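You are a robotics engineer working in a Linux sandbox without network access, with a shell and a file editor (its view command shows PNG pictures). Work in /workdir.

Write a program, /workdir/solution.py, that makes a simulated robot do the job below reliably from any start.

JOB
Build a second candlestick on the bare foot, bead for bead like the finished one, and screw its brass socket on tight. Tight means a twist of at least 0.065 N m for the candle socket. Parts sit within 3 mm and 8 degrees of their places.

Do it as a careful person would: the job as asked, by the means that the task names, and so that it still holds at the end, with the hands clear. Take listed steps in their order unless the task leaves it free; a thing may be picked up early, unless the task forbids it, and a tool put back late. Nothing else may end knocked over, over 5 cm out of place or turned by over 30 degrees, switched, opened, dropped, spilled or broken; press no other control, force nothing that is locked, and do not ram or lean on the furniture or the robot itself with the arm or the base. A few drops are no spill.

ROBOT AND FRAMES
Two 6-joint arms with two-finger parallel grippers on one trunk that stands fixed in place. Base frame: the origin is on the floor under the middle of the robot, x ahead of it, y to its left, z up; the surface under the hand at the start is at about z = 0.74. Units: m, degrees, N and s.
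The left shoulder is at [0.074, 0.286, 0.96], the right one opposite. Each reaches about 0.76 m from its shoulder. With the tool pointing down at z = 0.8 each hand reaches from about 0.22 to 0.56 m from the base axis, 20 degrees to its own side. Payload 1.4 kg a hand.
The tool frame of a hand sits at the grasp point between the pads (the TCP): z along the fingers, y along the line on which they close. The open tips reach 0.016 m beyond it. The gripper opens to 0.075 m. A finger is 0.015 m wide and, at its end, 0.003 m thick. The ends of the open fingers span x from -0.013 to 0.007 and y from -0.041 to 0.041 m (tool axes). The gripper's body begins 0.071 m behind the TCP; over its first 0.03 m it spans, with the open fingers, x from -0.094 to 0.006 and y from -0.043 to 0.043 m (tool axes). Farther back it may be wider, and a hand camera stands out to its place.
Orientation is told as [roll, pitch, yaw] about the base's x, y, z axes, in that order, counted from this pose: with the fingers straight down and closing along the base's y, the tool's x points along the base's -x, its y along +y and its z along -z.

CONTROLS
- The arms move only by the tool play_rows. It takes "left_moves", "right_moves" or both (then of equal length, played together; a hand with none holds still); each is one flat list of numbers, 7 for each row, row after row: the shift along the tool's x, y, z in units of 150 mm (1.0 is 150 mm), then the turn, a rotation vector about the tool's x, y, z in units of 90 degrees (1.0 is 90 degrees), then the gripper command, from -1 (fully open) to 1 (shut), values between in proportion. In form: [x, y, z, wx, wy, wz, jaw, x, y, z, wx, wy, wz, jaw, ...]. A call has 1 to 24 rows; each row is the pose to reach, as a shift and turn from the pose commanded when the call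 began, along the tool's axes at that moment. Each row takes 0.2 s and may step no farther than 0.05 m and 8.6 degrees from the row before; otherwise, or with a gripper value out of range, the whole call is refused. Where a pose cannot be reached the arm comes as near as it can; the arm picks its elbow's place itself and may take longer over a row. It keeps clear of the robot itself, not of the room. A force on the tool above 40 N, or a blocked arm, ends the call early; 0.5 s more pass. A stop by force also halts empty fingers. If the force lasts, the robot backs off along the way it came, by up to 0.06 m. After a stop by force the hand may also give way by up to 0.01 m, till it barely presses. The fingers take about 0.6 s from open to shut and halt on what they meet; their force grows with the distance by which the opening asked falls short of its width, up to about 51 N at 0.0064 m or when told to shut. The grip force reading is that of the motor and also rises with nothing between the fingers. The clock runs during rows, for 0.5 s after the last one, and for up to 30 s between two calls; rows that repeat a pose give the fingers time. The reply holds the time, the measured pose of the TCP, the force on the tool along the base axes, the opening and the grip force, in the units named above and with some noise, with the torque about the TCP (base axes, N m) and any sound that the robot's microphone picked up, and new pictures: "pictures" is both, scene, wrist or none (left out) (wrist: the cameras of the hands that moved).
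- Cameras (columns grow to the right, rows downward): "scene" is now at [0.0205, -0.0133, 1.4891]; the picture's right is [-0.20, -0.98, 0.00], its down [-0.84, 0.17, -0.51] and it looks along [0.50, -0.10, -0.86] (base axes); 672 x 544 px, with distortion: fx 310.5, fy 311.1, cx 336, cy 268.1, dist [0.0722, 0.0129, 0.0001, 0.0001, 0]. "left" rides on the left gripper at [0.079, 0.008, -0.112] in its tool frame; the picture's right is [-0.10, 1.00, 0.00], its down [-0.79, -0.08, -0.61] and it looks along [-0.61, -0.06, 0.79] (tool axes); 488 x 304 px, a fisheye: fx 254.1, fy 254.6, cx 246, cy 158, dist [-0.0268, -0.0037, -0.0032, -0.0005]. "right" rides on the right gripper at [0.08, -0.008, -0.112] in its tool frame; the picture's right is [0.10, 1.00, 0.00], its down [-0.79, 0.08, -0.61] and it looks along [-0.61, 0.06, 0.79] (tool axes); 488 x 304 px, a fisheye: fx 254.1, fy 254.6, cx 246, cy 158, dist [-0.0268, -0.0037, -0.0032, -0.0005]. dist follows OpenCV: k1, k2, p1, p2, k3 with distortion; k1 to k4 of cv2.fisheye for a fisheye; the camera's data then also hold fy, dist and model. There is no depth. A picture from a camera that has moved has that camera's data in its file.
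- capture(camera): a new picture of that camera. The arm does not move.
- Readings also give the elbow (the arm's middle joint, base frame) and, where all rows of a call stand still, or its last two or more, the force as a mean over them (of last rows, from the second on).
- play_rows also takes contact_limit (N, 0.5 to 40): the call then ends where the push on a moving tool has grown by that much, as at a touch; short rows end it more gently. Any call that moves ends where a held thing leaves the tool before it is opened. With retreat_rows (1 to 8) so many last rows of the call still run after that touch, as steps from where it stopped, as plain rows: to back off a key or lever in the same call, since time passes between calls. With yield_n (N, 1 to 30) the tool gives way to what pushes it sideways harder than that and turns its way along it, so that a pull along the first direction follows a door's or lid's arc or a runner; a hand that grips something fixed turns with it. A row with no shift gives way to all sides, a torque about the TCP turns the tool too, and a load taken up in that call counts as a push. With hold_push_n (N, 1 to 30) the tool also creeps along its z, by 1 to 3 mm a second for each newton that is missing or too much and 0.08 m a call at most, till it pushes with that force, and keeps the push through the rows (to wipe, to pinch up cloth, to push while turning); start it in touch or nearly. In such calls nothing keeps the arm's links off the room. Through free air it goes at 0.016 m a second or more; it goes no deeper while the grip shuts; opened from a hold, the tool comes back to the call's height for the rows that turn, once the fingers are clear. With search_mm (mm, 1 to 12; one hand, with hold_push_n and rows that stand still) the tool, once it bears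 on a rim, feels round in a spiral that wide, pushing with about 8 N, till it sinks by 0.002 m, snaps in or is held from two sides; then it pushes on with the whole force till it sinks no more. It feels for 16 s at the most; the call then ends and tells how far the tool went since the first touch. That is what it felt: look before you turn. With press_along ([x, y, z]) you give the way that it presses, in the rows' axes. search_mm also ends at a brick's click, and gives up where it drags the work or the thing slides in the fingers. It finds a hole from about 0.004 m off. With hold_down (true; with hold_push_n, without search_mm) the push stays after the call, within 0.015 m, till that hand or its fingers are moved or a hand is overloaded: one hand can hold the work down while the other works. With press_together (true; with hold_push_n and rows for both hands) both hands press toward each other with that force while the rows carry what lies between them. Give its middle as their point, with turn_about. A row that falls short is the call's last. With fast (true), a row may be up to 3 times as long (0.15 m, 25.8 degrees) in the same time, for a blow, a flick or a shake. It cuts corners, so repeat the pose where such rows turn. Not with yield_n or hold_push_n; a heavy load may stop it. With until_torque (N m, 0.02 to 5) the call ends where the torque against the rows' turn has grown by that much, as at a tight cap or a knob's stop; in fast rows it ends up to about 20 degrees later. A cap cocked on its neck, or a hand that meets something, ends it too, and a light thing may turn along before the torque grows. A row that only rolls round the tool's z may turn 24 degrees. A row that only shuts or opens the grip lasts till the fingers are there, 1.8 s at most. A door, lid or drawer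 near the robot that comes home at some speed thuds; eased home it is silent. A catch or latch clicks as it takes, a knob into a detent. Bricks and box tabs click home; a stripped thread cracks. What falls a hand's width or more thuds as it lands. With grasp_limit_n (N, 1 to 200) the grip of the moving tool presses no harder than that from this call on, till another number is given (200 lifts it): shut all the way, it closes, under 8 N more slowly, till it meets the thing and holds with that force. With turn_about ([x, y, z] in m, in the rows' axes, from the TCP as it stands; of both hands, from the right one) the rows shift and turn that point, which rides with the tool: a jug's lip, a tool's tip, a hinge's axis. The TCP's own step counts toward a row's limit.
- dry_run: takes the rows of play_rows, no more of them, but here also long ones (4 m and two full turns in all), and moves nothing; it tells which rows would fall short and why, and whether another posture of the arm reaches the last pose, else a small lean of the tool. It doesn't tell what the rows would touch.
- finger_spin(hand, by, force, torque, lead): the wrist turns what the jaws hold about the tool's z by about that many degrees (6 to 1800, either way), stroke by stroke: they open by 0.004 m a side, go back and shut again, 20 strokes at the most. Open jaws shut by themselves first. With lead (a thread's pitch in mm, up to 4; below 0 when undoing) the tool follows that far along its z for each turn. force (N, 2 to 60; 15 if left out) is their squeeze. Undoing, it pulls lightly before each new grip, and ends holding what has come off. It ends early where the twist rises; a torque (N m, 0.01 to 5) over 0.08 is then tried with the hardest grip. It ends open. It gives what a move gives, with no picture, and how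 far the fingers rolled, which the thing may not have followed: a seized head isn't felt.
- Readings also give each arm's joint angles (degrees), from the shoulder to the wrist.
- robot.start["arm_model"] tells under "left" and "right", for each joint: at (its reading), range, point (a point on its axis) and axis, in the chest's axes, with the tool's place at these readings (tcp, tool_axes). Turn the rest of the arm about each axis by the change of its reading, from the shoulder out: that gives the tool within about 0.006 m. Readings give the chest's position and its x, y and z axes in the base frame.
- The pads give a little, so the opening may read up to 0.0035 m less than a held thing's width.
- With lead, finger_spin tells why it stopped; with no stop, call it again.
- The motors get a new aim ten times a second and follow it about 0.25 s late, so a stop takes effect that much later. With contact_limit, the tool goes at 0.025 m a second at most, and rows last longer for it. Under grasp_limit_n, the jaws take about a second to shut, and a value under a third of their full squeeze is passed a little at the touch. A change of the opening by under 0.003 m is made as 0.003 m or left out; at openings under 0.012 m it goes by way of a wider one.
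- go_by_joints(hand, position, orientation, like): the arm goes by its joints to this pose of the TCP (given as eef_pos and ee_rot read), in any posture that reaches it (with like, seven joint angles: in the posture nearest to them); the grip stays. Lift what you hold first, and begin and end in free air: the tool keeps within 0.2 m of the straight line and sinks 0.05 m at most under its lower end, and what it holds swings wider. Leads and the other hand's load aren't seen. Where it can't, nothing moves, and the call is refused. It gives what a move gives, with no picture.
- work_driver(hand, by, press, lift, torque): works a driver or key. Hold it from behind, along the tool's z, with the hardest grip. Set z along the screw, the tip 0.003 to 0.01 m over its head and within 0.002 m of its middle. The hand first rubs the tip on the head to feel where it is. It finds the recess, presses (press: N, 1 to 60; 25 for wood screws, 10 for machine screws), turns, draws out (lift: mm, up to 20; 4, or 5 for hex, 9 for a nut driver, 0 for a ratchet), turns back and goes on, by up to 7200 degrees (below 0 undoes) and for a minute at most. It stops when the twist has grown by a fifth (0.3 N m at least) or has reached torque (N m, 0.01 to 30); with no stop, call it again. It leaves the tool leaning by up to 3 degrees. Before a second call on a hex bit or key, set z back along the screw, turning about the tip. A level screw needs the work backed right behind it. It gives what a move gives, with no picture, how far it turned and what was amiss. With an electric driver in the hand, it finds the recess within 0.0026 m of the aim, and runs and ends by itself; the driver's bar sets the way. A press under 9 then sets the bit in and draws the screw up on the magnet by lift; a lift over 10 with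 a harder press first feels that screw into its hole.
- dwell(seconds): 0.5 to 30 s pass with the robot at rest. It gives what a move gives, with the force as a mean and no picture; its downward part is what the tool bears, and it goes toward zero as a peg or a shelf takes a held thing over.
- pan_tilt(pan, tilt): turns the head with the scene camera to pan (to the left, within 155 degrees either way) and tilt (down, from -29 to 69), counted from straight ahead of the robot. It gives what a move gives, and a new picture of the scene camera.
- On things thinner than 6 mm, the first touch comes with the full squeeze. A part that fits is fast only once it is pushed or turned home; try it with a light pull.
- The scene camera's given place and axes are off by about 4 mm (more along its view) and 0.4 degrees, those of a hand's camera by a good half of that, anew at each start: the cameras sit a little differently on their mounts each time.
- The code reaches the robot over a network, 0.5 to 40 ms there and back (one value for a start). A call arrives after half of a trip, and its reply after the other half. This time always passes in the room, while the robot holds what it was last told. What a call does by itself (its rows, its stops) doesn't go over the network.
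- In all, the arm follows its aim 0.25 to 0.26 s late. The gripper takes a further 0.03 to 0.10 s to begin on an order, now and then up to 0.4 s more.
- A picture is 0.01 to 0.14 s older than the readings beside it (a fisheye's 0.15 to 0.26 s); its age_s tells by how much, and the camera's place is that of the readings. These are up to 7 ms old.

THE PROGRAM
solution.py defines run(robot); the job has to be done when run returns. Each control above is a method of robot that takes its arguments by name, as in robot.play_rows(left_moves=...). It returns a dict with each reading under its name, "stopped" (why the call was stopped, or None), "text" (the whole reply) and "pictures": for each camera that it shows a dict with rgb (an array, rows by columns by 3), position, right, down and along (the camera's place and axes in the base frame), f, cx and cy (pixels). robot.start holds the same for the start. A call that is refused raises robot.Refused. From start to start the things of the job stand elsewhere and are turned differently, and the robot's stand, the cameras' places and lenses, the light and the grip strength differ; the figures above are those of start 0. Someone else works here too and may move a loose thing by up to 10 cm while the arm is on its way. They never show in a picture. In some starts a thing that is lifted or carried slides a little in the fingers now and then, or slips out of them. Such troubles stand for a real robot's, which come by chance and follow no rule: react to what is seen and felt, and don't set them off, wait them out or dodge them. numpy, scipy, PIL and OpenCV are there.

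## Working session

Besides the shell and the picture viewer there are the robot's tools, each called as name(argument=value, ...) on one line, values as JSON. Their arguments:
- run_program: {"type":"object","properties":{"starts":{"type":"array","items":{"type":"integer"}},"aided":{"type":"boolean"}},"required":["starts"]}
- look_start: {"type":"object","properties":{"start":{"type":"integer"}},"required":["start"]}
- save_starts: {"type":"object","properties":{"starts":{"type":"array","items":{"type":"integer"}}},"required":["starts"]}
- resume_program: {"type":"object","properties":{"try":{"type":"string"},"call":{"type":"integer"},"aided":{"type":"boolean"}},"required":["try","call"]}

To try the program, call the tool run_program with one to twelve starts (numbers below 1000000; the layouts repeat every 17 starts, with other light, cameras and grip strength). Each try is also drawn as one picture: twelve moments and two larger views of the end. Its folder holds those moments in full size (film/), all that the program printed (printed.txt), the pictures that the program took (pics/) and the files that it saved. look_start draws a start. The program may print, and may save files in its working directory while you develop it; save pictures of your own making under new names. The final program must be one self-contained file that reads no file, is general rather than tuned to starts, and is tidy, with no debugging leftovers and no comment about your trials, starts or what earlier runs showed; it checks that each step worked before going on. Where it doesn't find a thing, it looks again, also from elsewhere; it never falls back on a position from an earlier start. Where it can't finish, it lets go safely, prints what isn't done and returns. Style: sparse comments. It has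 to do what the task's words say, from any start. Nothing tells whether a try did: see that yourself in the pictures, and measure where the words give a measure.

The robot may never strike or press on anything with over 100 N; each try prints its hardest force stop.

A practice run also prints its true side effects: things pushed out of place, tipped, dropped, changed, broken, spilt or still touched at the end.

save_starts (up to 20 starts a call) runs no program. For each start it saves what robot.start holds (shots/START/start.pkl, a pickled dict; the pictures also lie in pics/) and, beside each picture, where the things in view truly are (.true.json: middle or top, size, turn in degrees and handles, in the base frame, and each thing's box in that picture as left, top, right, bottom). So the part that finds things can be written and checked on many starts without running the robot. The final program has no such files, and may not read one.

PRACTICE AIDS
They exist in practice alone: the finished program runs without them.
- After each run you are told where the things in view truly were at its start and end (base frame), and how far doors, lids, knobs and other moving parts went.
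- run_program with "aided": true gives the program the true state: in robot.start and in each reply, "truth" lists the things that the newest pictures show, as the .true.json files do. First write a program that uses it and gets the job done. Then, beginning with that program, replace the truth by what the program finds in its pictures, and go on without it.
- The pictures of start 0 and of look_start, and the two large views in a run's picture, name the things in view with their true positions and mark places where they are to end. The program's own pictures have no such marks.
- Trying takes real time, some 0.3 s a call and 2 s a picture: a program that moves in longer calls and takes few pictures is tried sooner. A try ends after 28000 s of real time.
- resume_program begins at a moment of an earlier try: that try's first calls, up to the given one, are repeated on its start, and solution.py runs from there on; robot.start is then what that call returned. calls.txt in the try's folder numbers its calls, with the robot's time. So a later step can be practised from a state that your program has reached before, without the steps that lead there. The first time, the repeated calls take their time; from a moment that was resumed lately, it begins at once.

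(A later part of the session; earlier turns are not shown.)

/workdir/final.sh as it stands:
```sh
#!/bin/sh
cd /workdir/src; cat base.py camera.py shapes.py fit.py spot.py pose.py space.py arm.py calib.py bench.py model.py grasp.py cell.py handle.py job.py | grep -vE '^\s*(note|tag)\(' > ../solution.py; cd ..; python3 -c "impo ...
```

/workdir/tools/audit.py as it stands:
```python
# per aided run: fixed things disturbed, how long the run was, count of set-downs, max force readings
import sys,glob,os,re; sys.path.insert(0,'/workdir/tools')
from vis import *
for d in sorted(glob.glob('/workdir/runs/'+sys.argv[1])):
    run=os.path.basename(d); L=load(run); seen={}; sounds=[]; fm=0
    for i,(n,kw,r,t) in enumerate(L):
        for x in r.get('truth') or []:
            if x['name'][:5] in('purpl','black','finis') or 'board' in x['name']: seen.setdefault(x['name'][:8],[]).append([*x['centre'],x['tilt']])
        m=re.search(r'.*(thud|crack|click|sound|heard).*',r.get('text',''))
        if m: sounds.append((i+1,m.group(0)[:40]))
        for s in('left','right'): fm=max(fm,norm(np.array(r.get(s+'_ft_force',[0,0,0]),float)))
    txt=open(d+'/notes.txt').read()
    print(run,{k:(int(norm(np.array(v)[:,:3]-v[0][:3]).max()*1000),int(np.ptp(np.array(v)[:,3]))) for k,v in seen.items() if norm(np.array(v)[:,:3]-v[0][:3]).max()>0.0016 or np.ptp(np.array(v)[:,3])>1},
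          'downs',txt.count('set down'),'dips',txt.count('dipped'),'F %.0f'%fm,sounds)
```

run_program(starts=[412,413,414,415,416,417,418,419,420,421,422,423], aided=true)

```text
start 412: the program ran to its end; ended at 1368 s after 573 calls; force stops 0; side effects: none; picture: runs/041_start412/film.png
truly, at the start (base frame, m): candlestick foot middle [0.504, 0.039, 0.834], turned -90.0 degrees; blue round bead middle [0.518, -0.078, 0.764], turned 4.0 degrees; brass spacer bead middle [0.405, 0.139, 0.755], turned -90.0 degrees; red bicone bead middle [0.551, 0.125, 0.762], turned -78.0 degrees; white disc bead middle [0.353, 0.252, 0.753], turned -29.0 degrees; green barrel bead middle [0.386, -0.011, 0.764], turned 38.0 degrees; brass spacer bead middle [0.421, 0.205, 0.755], turned 85.0 degrees; orange round bead middle [0.346, 0.106, 0.751], turned 103.0 degrees; candle socket middle [0.523, -0.199, 0.769], turned -104.0 degrees; finished candlestick middle [0.517, 0.229, 0.848], turned -90.0 degrees; black barrel bead middle [0.465, 0.139, 0.764], turned -90.0 degrees; blue project board middle [0.464, 0.039, 0.745], turned -90.0 degrees; purple round bead middle [0.404, -0.173, 0.764], turned -90.0 degrees
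truly, at the end (base frame, m): candlestick foot middle [0.295, -0.234, 0.824], turned -100.0 degrees; blue round bead middle [0.295, -0.235, 0.776], turned -100.0 degrees; brass spacer bead middle [0.295, -0.234, 0.795], turned -101.0 degrees; red bicone bead middle [0.294, -0.234, 0.813], turned 179.0 degrees; white disc bead middle [0.294, -0.234, 0.831], turned -160.0 degrees; green barrel bead middle [0.294, -0.234, 0.851], turned -3.0 degrees; brass spacer bead middle [0.294, -0.234, 0.87], turned 109.0 degrees; orange round bead middle [0.294, -0.234, 0.887], turned -62.0 degrees; candle socket middle [0.295, -0.234, 0.917], turned -61.0 degrees; purple round bead middle [0.404, -0.173, 0.764], turned -90.0 degrees; finished candlestick middle [0.517, 0.229, 0.848], turned -90.0 degrees
The candlestick is built and its socket is tight.

start 413: the program ran to its end; ended at 1355 s after 568 calls; force stops 0; side effects: none; picture: runs/041_start413/film.png
truly, at the start (base frame, m): candlestick foot middle [0.563, -0.009, 0.834], turned -87.0 degrees; blue round bead middle [0.409, -0.131, 0.756], turned 141.0 degrees; brass spacer bead middle [0.445, 0.243, 0.751], turned 70.0 degrees; red bicone bead middle [0.612, 0.081, 0.762], turned -87.0 degrees; white disc bead middle [0.403, 0.138, 0.753], turned 85.0 degrees; green barrel bead middle [0.478, -0.018, 0.764], turned -140.0 degrees; brass spacer bead middle [0.554, 0.08, 0.755], turned -84.0 degrees; orange round bead middle [0.471, 0.191, 0.761], turned 69.0 degrees; candle socket middle [0.566, -0.256, 0.769], turned -93.0 degrees; purple round bead middle [0.476, -0.227, 0.764], turned -87.0 degrees; blue project board middle [0.523, -0.011, 0.745], turned -87.0 degrees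; black barrel bead middle [0.517, 0.088, 0.764], turned -87.0 degrees
truly, at the end (base frame, m): candlestick foot middle [0.357, -0.289, 0.824], turned -122.0 degrees; blue round bead middle [0.356, -0.289, 0.776], turned 99.0 degrees; brass spacer bead middle [0.357, -0.29, 0.795], turned -123.0 degrees; red bicone bead middle [0.357, -0.288, 0.813], turned -161.0 degrees; white disc bead middle [0.357, -0.288, 0.831], turned 54.0 degrees; green barrel bead middle [0.356, -0.289, 0.851], turned -81.0 degrees; brass spacer bead middle [0.357, -0.289, 0.87], turned -160.0 degrees; orange round bead middle [0.357, -0.288, 0.887], turned -20.0 degrees; candle socket middle [0.357, -0.289, 0.917], turned 59.0 degrees; purple round bead middle [0.476, -0.227, 0.764], turned -87.0 degrees
The candlestick is built and its socket is tight.

start 414: the program ran to its end; ended at 1418 s after 588 calls; force stops 0; side effects: none; picture: runs/041_start414/film.png
truly, at the start (base frame, m): candlestick foot middle [0.561, -0.064, 0.834], turned 95.0 degrees; blue round bead middle [0.413, -0.17, 0.764], turned -142.0 degrees; brass spacer bead middle [0.574, 0.015, 0.755], turned 172.0 degrees; red bicone bead middle [0.391, -0.11, 0.752], turned 171.0 degrees; white disc bead middle [0.441, 0.171, 0.754], turned -105.0 degrees; green barrel bead middle [0.475, -0.044, 0.764], turned 128.0 degrees; brass spacer bead middle [0.424, 0.028, 0.755], turned -6.0 degrees; orange round bead middle [0.58, -0.294, 0.761], turned 178.0 degrees; candle socket middle [0.527, -0.199, 0.769], turned 27.0 degrees; finished candlestick middle [0.557, 0.109, 0.848], turned -89.0 degrees; purple round bead middle [0.455, -0.295, 0.764], turned -89.0 degrees; black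 barrel bead middle [0.507, 0.018, 0.764], turned -89.0 degrees; blue project board middle [0.51, -0.082, 0.745], turned -89.0 degrees
truly, at the end (base frame, m): candlestick foot middle [0.365, 0.319, 0.824], turned 104.0 degrees; blue round bead middle [0.366, 0.318, 0.776], turned -106.0 degrees; brass spacer bead middle [0.365, 0.318, 0.87], turned 154.0 degrees; red bicone bead middle [0.365, 0.318, 0.813], turned 137.0 degrees; white disc bead middle [0.365, 0.319, 0.831], turned -56.0 degrees; green barrel bead middle [0.365, 0.32, 0.851], turned 133.0 degrees; brass spacer bead middle [0.365, 0.319, 0.795], turned -11.0 degrees; orange round bead middle [0.365, 0.319, 0.887], turned -134.0 degrees; candle socket middle [0.365, 0.319, 0.917], turned 115.0 degrees; purple round bead middle [0.455, -0.295, 0.764], turned -89.0 degrees
The candlestick is built and its socket is tight.

start 415: the program ran to its end; ended at 1398 s after 593 calls; force stops 0; side effects: none; picture: runs/041_start415/film.png
truly, at the start (base frame, m): candlestick foot middle [0.427, 0.003, 0.834], turned -169.0 degrees; blue round bead middle [0.293, -0.223, 0.754], turned 106.0 degrees; brass spacer bead middle [0.299, 0.081, 0.755], turned -31.0 degrees; red bicone bead middle [0.423, -0.219, 0.762], turned 158.0 degrees; white disc bead middle [0.298, 0.231, 0.756], turned -157.0 degrees; green barrel bead middle [0.341, 0.156, 0.764], turned -174.0 degrees; brass spacer bead middle [0.295, -0.035, 0.751], turned -122.0 degrees; orange round bead middle [0.372, -0.115, 0.761], turned 176.0 degrees; candle socket middle [0.533, -0.139, 0.76], turned 109.0 degrees; purple round bead middle [0.36, -0.216, 0.764], turned -87.0 degrees; finished candlestick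 middle [0.448, 0.192, 0.848], turned -87.0 degrees; blue project board middle [0.408, -0.001, 0.745], turned -87.0 degrees; black barrel bead middle [0.402, 0.099, 0.764], turned -87.0 degrees
truly, at the end (base frame, m): candlestick foot middle [0.302, -0.374, 0.824], turned 132.0 degrees; blue round bead middle [0.302, -0.374, 0.776], turned 69.0 degrees; brass spacer bead middle [0.302, -0.374, 0.795], turned -127.0 degrees; red bicone bead middle [0.303, -0.374, 0.813], turned 125.0 degrees; white disc bead middle [0.302, -0.374, 0.831], turned -171.0 degrees; green barrel bead middle [0.302, -0.374, 0.851], turned 120.0 degrees; brass spacer bead middle [0.303, -0.373, 0.87], turned 36.0 degrees; orange round bead middle [0.302, -0.373, 0.887], turned 123.0 degrees; candle socket middle [0.302, -0.374, 0.917], turned 148.0 degrees; purple round bead middle [0.36, -0.216, 0.764], turned -87.0 degrees; finished candlestick middle [0.448, 0.192, 0.848], turned -87.0 degrees
Setback: the right arm was stopped: stopped in row 15 (right hand): the held thing left the tool.
Setback: the white part is not where it was seen.
The candlestick is built and its socket is tight.

start 416: the program ran to its end; ended at 1379 s after 583 calls; force stops 0; side effects: none; picture: runs/041_start416/film.png
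truly, at the start (base frame, m): candlestick foot middle [0.545, 0.097, 0.831], turned 130.0 degrees; blue round bead middle [0.344, 0.101, 0.764], turned 108.0 degrees; brass spacer bead middle [0.416, -0.095, 0.755], turned 175.0 degrees; red bicone bead middle [0.419, 0.059, 0.762], turned 0.0 degrees; white disc bead middle [0.354, 0.017, 0.756], turned -126.0 degrees; green barrel bead middle [0.397, -0.158, 0.764], turned 6.0 degrees; brass spacer bead middle [0.469, -0.209, 0.752], turned -155.0 degrees; orange round bead middle [0.26, -0.101, 0.751], turned -11.0 degrees; candle socket middle [0.515, -0.036, 0.769], turned -58.0 degrees; black barrel bead middle [0.415, 0.147, 0.764], turned -90.0 degrees; purple round bead middle [0.355, -0.165, 0.764], turned -90.0 degrees; blue project board middle [0.415, 0.047, 0.745], turned -90.0 degrees; finished candlestick middle [0.467, 0.237, 0.848], turned -90.0 degrees
truly, at the end (base frame, m): candlestick foot middle [0.306, 0.36, 0.824], turned -162.0 degrees; blue round bead middle [0.305, 0.361, 0.776], turned 151.0 degrees; brass spacer bead middle [0.306, 0.36, 0.795], turned -120.0 degrees; red bicone bead middle [0.306, 0.361, 0.813], turned 22.0 degrees; white disc bead middle [0.307, 0.36, 0.831], turned -92.0 degrees; green barrel bead middle [0.306, 0.36, 0.851], turned 53.0 degrees; brass spacer bead middle [0.306, 0.359, 0.87], turned -60.0 degrees; orange round bead middle [0.306, 0.36, 0.887], turned -9.0 degrees; candle socket middle [0.306, 0.36, 0.917], turned 61.0 degrees; purple round bead middle [0.355, -0.165, 0.764], turned -90.0 degrees; finished candlestick middle [0.467, 0.237, 0.848], turned -90.0 degrees
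Setback: the orange part is not where it was seen.
The candlestick is built and its socket is tight.

start 417: the program ran to its end; ended at 1386 s after 607 calls; force stops 0; side effects: none; picture: runs/041_start417/film.png
truly, at the start (base frame, m): candlestick foot middle [0.341, -0.056, 0.832], turned 161.0 degrees; blue round bead middle [0.444, -0.352, 0.754], turned 163.0 degrees; brass spacer bead middle [0.347, -0.156, 0.752], turned -103.0 degrees; red bicone bead middle [0.468, -0.01, 0.762], turned -102.0 degrees; white disc bead middle [0.389, 0.038, 0.756], turned -94.0 degrees; green barrel bead middle [0.478, -0.187, 0.764], turned 1.0 degrees; brass spacer bead middle [0.454, -0.133, 0.755], turned 117.0 degrees; orange round bead middle [0.56, -0.144, 0.761], turned -29.0 degrees; candle socket middle [0.568, 0.042, 0.769], turned -156.0 degrees; purple round bead middle [0.39, -0.258, 0.764], turned -94.0 degrees; blue project board middle [0.466, -0.051, 0.745], turned -94.0 degrees; black barrel bead middle [0.473, 0.048, 0.764], turned -94.0 degrees; finished candlestick middle [0.532, 0.134, 0.848], turned -94.0 degrees
truly, at the end (base frame, m): candlestick foot middle [0.308, 0.133, 0.824], turned -160.0 degrees; blue round bead middle [0.307, 0.133, 0.776], turned -145.0 degrees; brass spacer bead middle [0.308, 0.134, 0.795], turned -97.0 degrees; red bicone bead middle [0.308, 0.134, 0.813], turned 3.0 degrees; white disc bead middle [0.308, 0.133, 0.831], turned -77.0 degrees; green barrel bead middle [0.308, 0.134, 0.851], turned 39.0 degrees; brass spacer bead middle [0.308, 0.134, 0.87], turned 133.0 degrees; orange round bead middle [0.307, 0.133, 0.887], turned -4.0 degrees; candle socket middle [0.308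, 0.133, 0.917], turned -74.0 degrees; purple round bead middle [0.39, -0.258, 0.764], turned -94.0 degrees
The candlestick is built and its socket is tight.

start 418: the program ran to its end; ended at 1276 s after 541 calls; force stops 0; side effects: none; picture: runs/041_start418/film.png
truly, at the start (base frame, m): candlestick foot middle [0.503, -0.124, 0.834], turned 160.0 degrees; blue round bead middle [0.311, -0.156, 0.764], turned -149.0 degrees; brass spacer bead middle [0.363, 0.001, 0.755], turned -44.0 degrees; red bicone bead middle [0.293, -0.222, 0.752], turned -69.0 degrees; white disc bead middle [0.458, -0.019, 0.756], turned -65.0 degrees; green barrel bead middle [0.374, -0.149, 0.764], turned 177.0 degrees; brass spacer bead middle [0.489, -0.265, 0.755], turned -60.0 degrees; orange round bead middle [0.355, 0.165, 0.761], turned 101.0 degrees; candle socket middle [0.3, -0.039, 0.76], turned -59.0 degrees; purple round bead middle [0.352, -0.256, 0.764], turned -92.0 degrees; black barrel bead middle [0.422, 0.054, 0.764], turned -92.0 degrees; finished candlestick middle [0.476, 0.142, 0.848], turned -92.0 degrees; blue project board middle [0.418, -0.046, 0.745], turned -92.0 degrees
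truly, at the end (base frame, m): candlestick foot middle [0.247, 0.115, 0.824], turned -148.0 degrees; blue round bead middle [0.247, 0.114, 0.776], turned -24.0 degrees; brass spacer bead middle [0.247, 0.114, 0.795], turned -58.0 degrees; red bicone bead middle [0.247, 0.114, 0.813], turned 8.0 degrees; white disc bead middle [0.246, 0.115, 0.831], turned -171.0 degrees; green barrel bead middle [0.246, 0.115, 0.851], turned -119.0 degrees; brass spacer bead middle [0.246, 0.115, 0.87], turned 0.0 degrees; orange round bead middle [0.246, 0.115, 0.887], turned 139.0 degrees; candle socket middle [0.247, 0.115, 0.917], turned 19.0 degrees; purple round bead middle [0.352, -0.256, 0.764], turned -92.0 degrees
The candlestick is built and its socket is tight.

start 419: the program ran to its end; ended at 1303 s after 539 calls; force stops 0; side effects: none; picture: runs/041_start419/film.png
truly, at the start (base frame, m): candlestick foot middle [0.432, -0.126, 0.834], turned -17.0 degrees; blue round bead middle [0.403, 0.134, 0.764], turned -28.0 degrees; brass spacer bead middle [0.3, 0.254, 0.755], turned 11.0 degrees; red bicone bead middle [0.416, 0.039, 0.762], turned 53.0 degrees; white disc bead middle [0.296, 0.197, 0.756], turned -93.0 degrees; green barrel bead middle [0.295, -0.067, 0.764], turned 109.0 degrees; brass spacer bead middle [0.302, -0.022, 0.755], turned 90.0 degrees; orange round bead middle [0.27, 0.057, 0.761], turned 35.0 degrees; candle socket middle [0.269, 0.141, 0.769], turned -4.0 degrees; finished candlestick middle [0.409, 0.22, 0.848], turned -93.0 degrees; purple round bead middle [0.274, -0.175, 0.764], turned -93.0 degrees; black barrel bead middle [0.352, 0.133, 0.764], turned -93.0 degrees; blue project board middle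 [0.346, 0.033, 0.745], turned -93.0 degrees
truly, at the end (base frame, m): candlestick foot middle [0.367, -0.149, 0.834], turned -21.0 degrees; blue round bead middle [0.367, -0.149, 0.786], turned 30.0 degrees; brass spacer bead middle [0.368, -0.15, 0.88], turned -121.0 degrees; red bicone bead middle [0.367, -0.15, 0.823], turned 36.0 degrees; white disc bead middle [0.368, -0.149, 0.841], turned -148.0 degrees; green barrel bead middle [0.367, -0.149, 0.861], turned 120.0 degrees; brass spacer bead middle [0.367, -0.15, 0.805], turned 70.0 degrees; orange round bead middle [0.368, -0.149, 0.897], turned -80.0 degrees; candle socket middle [0.367, -0.149, 0.927], turned 92.0 degrees; finished candlestick middle [0.409, 0.221, 0.848], turned -93.0 degrees; purple round bead middle [0.275, -0.174, 0.764], turned -93.0 degrees; black barrel bead middle [0.352, 0.134, 0.764], turned -93.0 degrees
The candlestick is built and its socket is tight.

start 420: the program ran to its end; ended at 1530 s after 661 calls; force stops 0; side effects: none; picture: runs/041_start420/film.png
truly, at the start (base frame, m): candlestick foot middle [0.432, 0.265, 0.832], turned -82.0 degrees; blue round bead middle [0.423, -0.051, 0.764], turned -143.0 degrees; brass spacer bead middle [0.4, 0.005, 0.751], turned -170.0 degrees; red bicone bead middle [0.435, 0.144, 0.762], turned 42.0 degrees; white disc bead middle [0.472, 0.087, 0.756], turned 102.0 degrees; green barrel bead middle [0.633, 0.052, 0.751], turned -178.0 degrees; brass spacer bead middle [0.51, -0.037, 0.755], turned -13.0 degrees; orange round bead middle [0.615, -0.086, 0.761], turned 162.0 degrees; candle socket middle [0.576, -0.196, 0.769], turned 7.0 degrees; black barrel bead middle [0.517, 0.093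, 0.764], turned -92.0 degrees; finished candlestick middle [0.572, 0.182, 0.848], turned -92.0 degrees; purple round bead middle [0.447, -0.216, 0.764], turned -92.0 degrees; blue project board middle [0.514, -0.006, 0.745], turned -92.0 degrees
truly, at the end (base frame, m): candlestick foot middle [0.343, 0.244, 0.824], turned -111.0 degrees; blue round bead middle [0.342, 0.244, 0.776], turned -23.0 degrees; brass spacer bead middle [0.343, 0.244, 0.795], turned -168.0 degrees; red bicone bead middle [0.343, 0.245, 0.813], turned 63.0 degrees; white disc bead middle [0.344, 0.244, 0.831], turned 94.0 degrees; green barrel bead middle [0.344, 0.244, 0.851], turned 68.0 degrees; brass spacer bead middle [0.344, 0.244, 0.87], turned 8.0 degrees; orange round bead middle [0.344, 0.244, 0.887], turned -157.0 degrees; candle socket middle [0.343, 0.244, 0.917], turned 138.0 degrees; purple round bead middle [0.447, -0.217, 0.764], turned -92.0 degrees
Setback: the left arm was stopped: stopped in row 13 (left hand): the held thing left the tool.
Setback: the left arm was stopped: stopped in row 10 (left hand): the held thing left the tool.
The candlestick is built and its socket is tight.

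start 421: the program ran to its end; ended at 1389 s after 569 calls; force stops 0; side effects: none; picture: runs/041_start421/film.png
truly, at the start (base frame, m): candlestick foot middle [0.394, 0.033, 0.834], turned -2.0 degrees; blue round bead middle [0.267, 0.125, 0.764], turned -78.0 degrees; brass spacer bead middle [0.256, 0.048, 0.75], turned -133.0 degrees; red bicone bead middle [0.477, -0.165, 0.762], turned -8.0 degrees; white disc bead middle [0.287, 0.242, 0.756], turned -87.0 degrees; green barrel bead middle [0.277, -0.206, 0.754], turned -174.0 degrees; brass spacer bead middle [0.277, -0.13, 0.752], turned -138.0 degrees; orange round bead middle [0.317, -0.073, 0.761], turned -101.0 degrees; candle socket middle [0.416, -0.192, 0.769], turned 21.0 degrees; purple round bead middle [0.333, -0.192, 0.764], turned -85.0 degrees; finished candlestick middle [0.41, 0.219, 0.848], turned -85.0 degrees; black barrel bead middle [0.366, 0.124, 0.764], turned -85.0 degrees; blue project board middle [0.375, 0.025, 0.745], turned -85.0 degrees
truly, at the end (base frame, m): candlestick foot middle [0.339, -0.362, 0.824], turned -71.0 degrees; blue round bead middle [0.34, -0.362, 0.776], turned -167.0 degrees; brass spacer bead middle [0.339, -0.362, 0.795], turned 163.0 degrees; red bicone bead middle [0.338, -0.363, 0.813], turned -47.0 degrees; white disc bead middle [0.338, -0.362, 0.831], turned -111.0 degrees; green barrel bead middle [0.339, -0.362, 0.851], turned 158.0 degrees; brass spacer bead middle [0.34, -0.363, 0.87], turned -45.0 degrees; orange round bead middle [0.339, -0.363, 0.887], turned -167.0 degrees; candle socket middle [0.339, -0.362, 0.917], turned 42.0 degrees; finished candlestick middle [0.41, 0.219, 0.848], turned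 -85.0 degrees; purple round bead middle [0.333, -0.192, 0.764], turned -85.0 degrees
The candlestick is built and its socket is tight.

start 422: the program ran to its end; ended at 1527 s after 646 calls; force stops 0; side effects: none; picture: runs/041_start422/film.png
truly, at the start (base frame, m): candlestick foot middle [0.576, -0.045, 0.834], turned 79.0 degrees; blue round bead middle [0.277, -0.207, 0.757], turned 83.0 degrees; brass spacer bead middle [0.396, 0.109, 0.755], turned 121.0 degrees; red bicone bead middle [0.398, -0.04, 0.762], turned 155.0 degrees; white disc bead middle [0.381, -0.174, 0.756], turned 102.0 degrees; green barrel bead middle [0.475, -0.215, 0.764], turned 85.0 degrees; brass spacer bead middle [0.442, -0.152, 0.755], turned -85.0 degrees; orange round bead middle [0.577, -0.229, 0.761], turned 69.0 degrees; candle socket middle [0.508, -0.161, 0.769], turned -68.0 degrees; finished candlestick middle [0.518, 0.122, 0.848], turned -88.0 degrees; purple round bead middle [0.421, -0.284, 0.764], turned -88.0 degrees; black barrel bead middle [0.47, 0.03, 0.764], turned -88.0 degrees; blue project board middle [0.473, -0.07, 0.745], turned -88.0 degrees
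truly, at the end (base frame, m): candlestick foot middle [0.31, 0.222, 0.824], turned 109.0 degrees; blue round bead middle [0.311, 0.223, 0.776], turned -132.0 degrees; brass spacer bead middle [0.31, 0.223, 0.795], turned 146.0 degrees; red bicone bead middle [0.311, 0.222, 0.813], turned -179.0 degrees; white disc bead middle [0.31, 0.222, 0.831], turned 161.0 degrees; green barrel bead middle [0.31, 0.223, 0.851], turned -125.0 degrees; brass spacer bead middle [0.31, 0.222, 0.87], turned 10.0 degrees; orange round bead middle [0.31, 0.222, 0.887], turned 127.0 degrees; candle socket middle [0.31, 0.222, 0.917], turned 58.0 degrees; purple round bead middle [0.421, -0.284, 0.764], turned -88.0 degrees
Setback: the red part is not where it was seen.
The candlestick is built and its socket is tight.

start 423: the program ran to its end; ended at 1341 s after 568 calls; force stops 0; side effects: none; picture: runs/041_start423/film.png
truly, at the start (base frame, m): candlestick foot middle [0.597, 0.08, 0.834], turned 90.0 degrees; blue round bead middle [0.36, 0.262, 0.754], turned -57.0 degrees; brass spacer bead middle [0.401, 0.137, 0.751], turned 135.0 degrees; red bicone bead middle [0.395, 0.027, 0.752], turned -148.0 degrees; white disc bead middle [0.427, 0.204, 0.756], turned -113.0 degrees; green barrel bead middle [0.608, -0.134, 0.764], turned -14.0 degrees; brass spacer bead middle [0.582, 0.159, 0.755], turned 60.0 degrees; orange round bead middle [0.461, 0.05, 0.761], turned 21.0 degrees; candle socket middle [0.517, -0.134, 0.769], turned -128.0 degrees; black barrel bead middle [0.515, 0.147, 0.764], turned -90.0 degrees; finished candlestick middle [0.567, 0.237, 0.848], turned -90.0 degrees; purple round bead middle [0.455, -0.165, 0.764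], turned -90.0 degrees; blue project board middle [0.515, 0.047, 0.745], turned -90.0 degrees
truly, at the end (base frame, m): candlestick foot middle [0.367, -0.241, 0.824], turned 59.0 degrees; blue round bead middle [0.368, -0.241, 0.776], turned -163.0 degrees; brass spacer bead middle [0.368, -0.241, 0.795], turned 113.0 degrees; red bicone bead middle [0.367, -0.241, 0.813], turned -152.0 degrees; white disc bead middle [0.368, -0.242, 0.831], turned -157.0 degrees; green barrel bead middle [0.368, -0.241, 0.851], turned -15.0 degrees; brass spacer bead middle [0.368, -0.241, 0.87], turned 105.0 degrees; orange round bead middle [0.368, -0.241, 0.887], turned 92.0 degrees; candle socket middle [0.367, -0.241, 0.917], turned -163.0 degrees; purple round bead middle [0.455, -0.165, 0.764], turned -90.0 degrees
The candlestick is built and its socket is tight.
```

```bash
cd /workdir; python3 tools/audit.py '041*'; for r in runs/04[01]_*; do echo "$(basename $r) $(grep '\] stroke' $r/notes.txt | tail -1 | sed -E 's/^[^]]*\] stroke //; s/ +/ /g' | cut -c1-150) | $(grep '\] gap' $r/notes.txt | tail -1 | sed -E 's/^[^]]*\] //' | cut -c1-22)"; done; ./final.sh; wc -l solution.py; cp solution.py scratch/final2.py
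```

```text
041_start412 {} downs 4 dips 8 F 16 []
041_start413 {} downs 5 dips 9 F 12 []
041_start414 {} downs 5 dips 8 F 16 []
041_start415 {} downs 4 dips 8 F 11 []
041_start416 {} downs 4 dips 8 F 11 []
041_start417 {} downs 2 dips 12 F 10 []
041_start418 {} downs 2 dips 8 F 11 []
041_start419 {} downs 3 dips 8 F 11 []
041_start420 {} downs 6 dips 8 F 12 []
041_start421 {} downs 4 dips 8 F 11 []
041_start422 {} downs 7 dips 8 F 14 []
041_start423 {} downs 4 dips 8 F 17 []
040_start400 [0.01 0.04 0.07 0.06 0.04 0.12 0.19 0.14 0.14 0.22] 0.0266 [-2.7 -0.9 4. ] dz 93 yaw 119 t0 foot [0.315, -0.015] 125 | gap -1.5142 dz 93 yaw 
040_start401 [0.04 0.05 0.11 0.12 0.09 0.1 0.07 0.12 0.21 0.31] 0.0274 [-0. 0.7 4.9] dz 93 yaw 218 t0 foot [0.26, 0.197] -161 | gap -0.3264 dz 93 yaw 
040_start402 [0.09 0.08 0.05 0.05 0.07 0.08 0.07 0.13 0.24 0.32] 0.0273 [-1.6 -3. 2.8] dz 93 yaw 115 t0 foot [0.396, -0.279] -43 | gap -0.7972 dz 93 yaw 
040_start403 [0.08 0.06 0.05 0.06 0.05 0.09 0.1 0.18 0.25 0.23] 0.0268 [ 0.3 -1. 3.2] dz 93 yaw 277 t0 foot [0.347, 0.224] -134 | gap 0.1209 dz 93 yaw 2
040_start404 [0.04 0.05 0.05 0.06 0.04 0.05 0.1 0.15 0.23 0.23] 0.0268 [-0.1 -0.2 4.9] dz 93 yaw 117 t0 foot [0.347, -0.362] -63 | gap -0.7514 dz 93 yaw 
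040_start405 [0.07 0.09 0.07 0.05 0.08 0.05 0.14 0.13 0.22 0.27] 0.0266 [-0.3 -0.3 4. ] dz 93 yaw 218 t0 foot [0.303, 0.041] 102 | gap 0.0993 dz 93 yaw 2
040_start406 [0.01 0.05 0.06 0.09 0.03 0.07 0.06 0.13 0.24 0.28] 0.0274 [1.2 0.5 4. ] dz 93 yaw 252 t0 foot [0.363, -0.254] 45 | gap -1.8463 dz 93 yaw 
040_start407 [0.05 0.08 0.07 0.09 0.04 0.07 0.1 0.18 0.21 0.32] 0.027 [1.8 1.5 3.2] dz 93 yaw 197 t0 foot [0.327, -0.104] -87 | gap -0.4549 dz 93 yaw 
040_start408 [0.07 0.09 0.1 0.07 0.02 0.12 0.13 0.16 0.26 0.26] 0.0273 [-0.5 0.4 2.8] dz 93 yaw 233 t0 foot [0.248, 0.114] -59 | gap -1.6413 dz 93 yaw 
040_start409 [0.04 0.09 0.07 0.08 0.12 0.15 0.11 0.07 0.34 0.35] 0.0266 [-1.2 -1.7 4.5] dz 93 yaw 34 t0 foot [0.248, 0.018] -21 | gap -1.043 dz 93 yaw 3
040_start410 [0.07 0.06 0.05 0.07 0.11 0.06 0.07 0.16 0.2 0.21] 0.0267 [0.4 2.4 3.2] dz 93 yaw 2 t0 foot [0.358, -0.239] -51 | gap -0.9358 dz 93 yaw 
040_start411 [0.04 0.06 0.05 0.06 0.07 0.1 0.16 0.11 0.22 0.26] 0.0266 [0.3 1.4 3.6] dz 93 yaw 95 t0 foot [0.311, 0.285] -180 | gap -0.6264 dz 93 yaw 
041_start412 [0.06 0.09 0.04 0.07 0.01 0.06 0.1 0.18 0.22 0.24] 0.0269 [1.1 2. 2.9] dz 93 yaw 39 t0 foot [0.295, -0.234] -100 | gap -1.4162 dz 93 yaw 
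041_start413 [0.04 0.04 0.06 0.08 0.04 0.04 0.07 0.11 0.26 0.29] 0.0271 [-0.5 -4.6 3.2] dz 93 yaw 181 t0 foot [0.357, -0.289] -122 | gap -0.4047 dz 93 yaw 
041_start414 [0.05 0.03 0.08 0.09 0.16 0.11 0.13 0.22 0.16 0.22] 0.0267 [-1.1 0.4 4.4] dz 93 yaw 11 t0 foot [0.365, 0.319] 104 | gap -1.3656 dz 93 yaw 
041_start415 [0.06 0.07 0.08 0.07 0.08 0.08 0.1 0.15 0.22 0.3 ] 0.0273 [ 2. -0. 5.2] dz 93 yaw 16 t0 foot [0.302, -0.374] 132 | gap -0.4823 dz 93 yaw 
041_start416 [0.06 0.06 0.05 0.07 0.05 0.07 0.11 0.33 0.13 0.3 ] 0.0268 [-2.5 -2.1 5.6] dz 93 yaw 223 t0 foot [0.306, 0.36] -162 | gap -1.1994 dz 93 yaw 
041_start417 [0.07 0.12 0.02 0.07 0.08 0.08 0.09 0.13 0.22 0.31] 0.0272 [-4.2 -0. 1.1] dz 93 yaw 87 t0 foot [0.308, 0.133] -160 | gap -1.4167 dz 93 yaw 
041_start418 [0.05 0.05 0.06 0.09 0.09 0.08 0.12 0.1 0.22 0.24] 0.0272 [0.3 0.4 3.6] dz 93 yaw 166 t0 foot [0.247, 0.115] -147 | gap -2.1512 dz 93 yaw 
041_start419 [0.11 0.07 0.07 0.07 0.1 0.14 0.14 0.16 0.26 0.27] 0.0272 [ 0.1 -1.9 2.6] dz 93 yaw 113 t0 foot [0.367, -0.149] -20 | gap -0.2054 dz 93 yaw 
041_start420 [0.07 0.08 0.06 0.09 0.12 0.08 0.03 0.09 0.21 0.22] 0.0272 [1.1 1.5 3.8] dz 93 yaw 250 t0 foot [0.343, 0.244] -111 | gap -0.9456 dz 93 yaw 
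041_start421 [0.02 0.09 0.05 0.07 0.07 0.09 0.13 0.15 0.26 0.27] 0.0267 [-3.4 -2.4 3.2] dz 93 yaw 113 t0 foot [0.339, -0.362] -71 | gap -1.0557 dz 93 yaw 
041_start422 [0.04 0.09 0.07 0.1 0.08 0.04 0.11 0.18 0.22 0.26] 0.0271 [ 2.1 -0.9 3.7] dz 93 yaw 309 t0 foot [0.31, 0.222] 109 | gap -0.4234 dz 93 yaw 
041_start423 [0.06 0.07 0.04 0.05 0.07 0.05 0.08 0.13 0.17 0.22] 0.0267 [-1.7 -1.1 5.6] dz 93 yaw 138 t0 foot [0.367, -0.241] 59 | gap -0.7674 dz 93 yaw 
2140 lines; >120: 0 >130: 0 max 120
117b98d4b63b5c4565a60910ac451167  solution.py
2139 solution.py
```

```bash
cd /workdir; head -24 solution.py; grep -nE "open\(|pickle|truth|note\(|tag\(|sleep|import " solution.py; grep -n "#" solution.py | cut -c1-170
```

```text
"""Builds a second candlestick like the finished one and screws its socket on tight.

The arms and cameras are first calibrated on the loose beads, and the order of the beads is read off the finished
candlestick. The bare foot is moved to where a hand can work over it. Each part is then measured, set upright and within
reach if need be, lined up with the rod by the hand's camera, threaded, and looked at before the next one is taken.
Lengths are in metres and angles in degrees unless noted.
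"""
import contextlib
import copy
import itertools
import math

import cv2
import numpy as np
from scipy.spatial.transform import Rotation

UP = np.array([0.0, 0.0, 1.0])
FINGERS_DOWN = np.diag([-1.0, 1.0, -1.0])
JAW_SPAN = 0.075
FINGER_END = 0.016
TABLE, BOARD = 0.74, 0.75  # heights of the work top and of the board on it


class Trouble(Exception):
8:import contextlib
9:import copy
10:import itertools
11:import math
13:import cv2
14:import numpy as np
15:from scipy.spatial.transform import Rotation
21:TABLE, BOARD = 0.74, 0.75  # heights of the work top and of the board on it
263:# hue, hue tolerance, least saturation, and a mix of red, green and blue in which the colour stands out
673:# a finger's sections from its end to its root: z, x of its back, thickness; its front lies at x = 0.007
977:        slack = 0.0015 if goal[1] < 58 else 0.0028  # far out, the joints creep at every small step
1034:# usual size and spread of the errors of the joint readings, the arm's root and the camera's mount (degrees, mm)
1181:BOSS, TIP = -0.062, 0.084  # heights of the first bead's seat and of the rod's tip over a foot's middle
1369:# where a part is taken: its width there, the height over its middle, the room below, the fingertips' greatest depth
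1492:    # a socket that is held by its nut is laid crosswise, so that its cup can be reached next
1538:        ceiling = 0.985 if arm.burden > 0 else 2.0  # the heavy foot is carried low
1898:# shifts (m, along the tool's x and y) with which to try a part on the rod's tip
1901:# the twist (N m) beyond that of free turning that has to be felt twice; the socket is tight from 0.065 on
```

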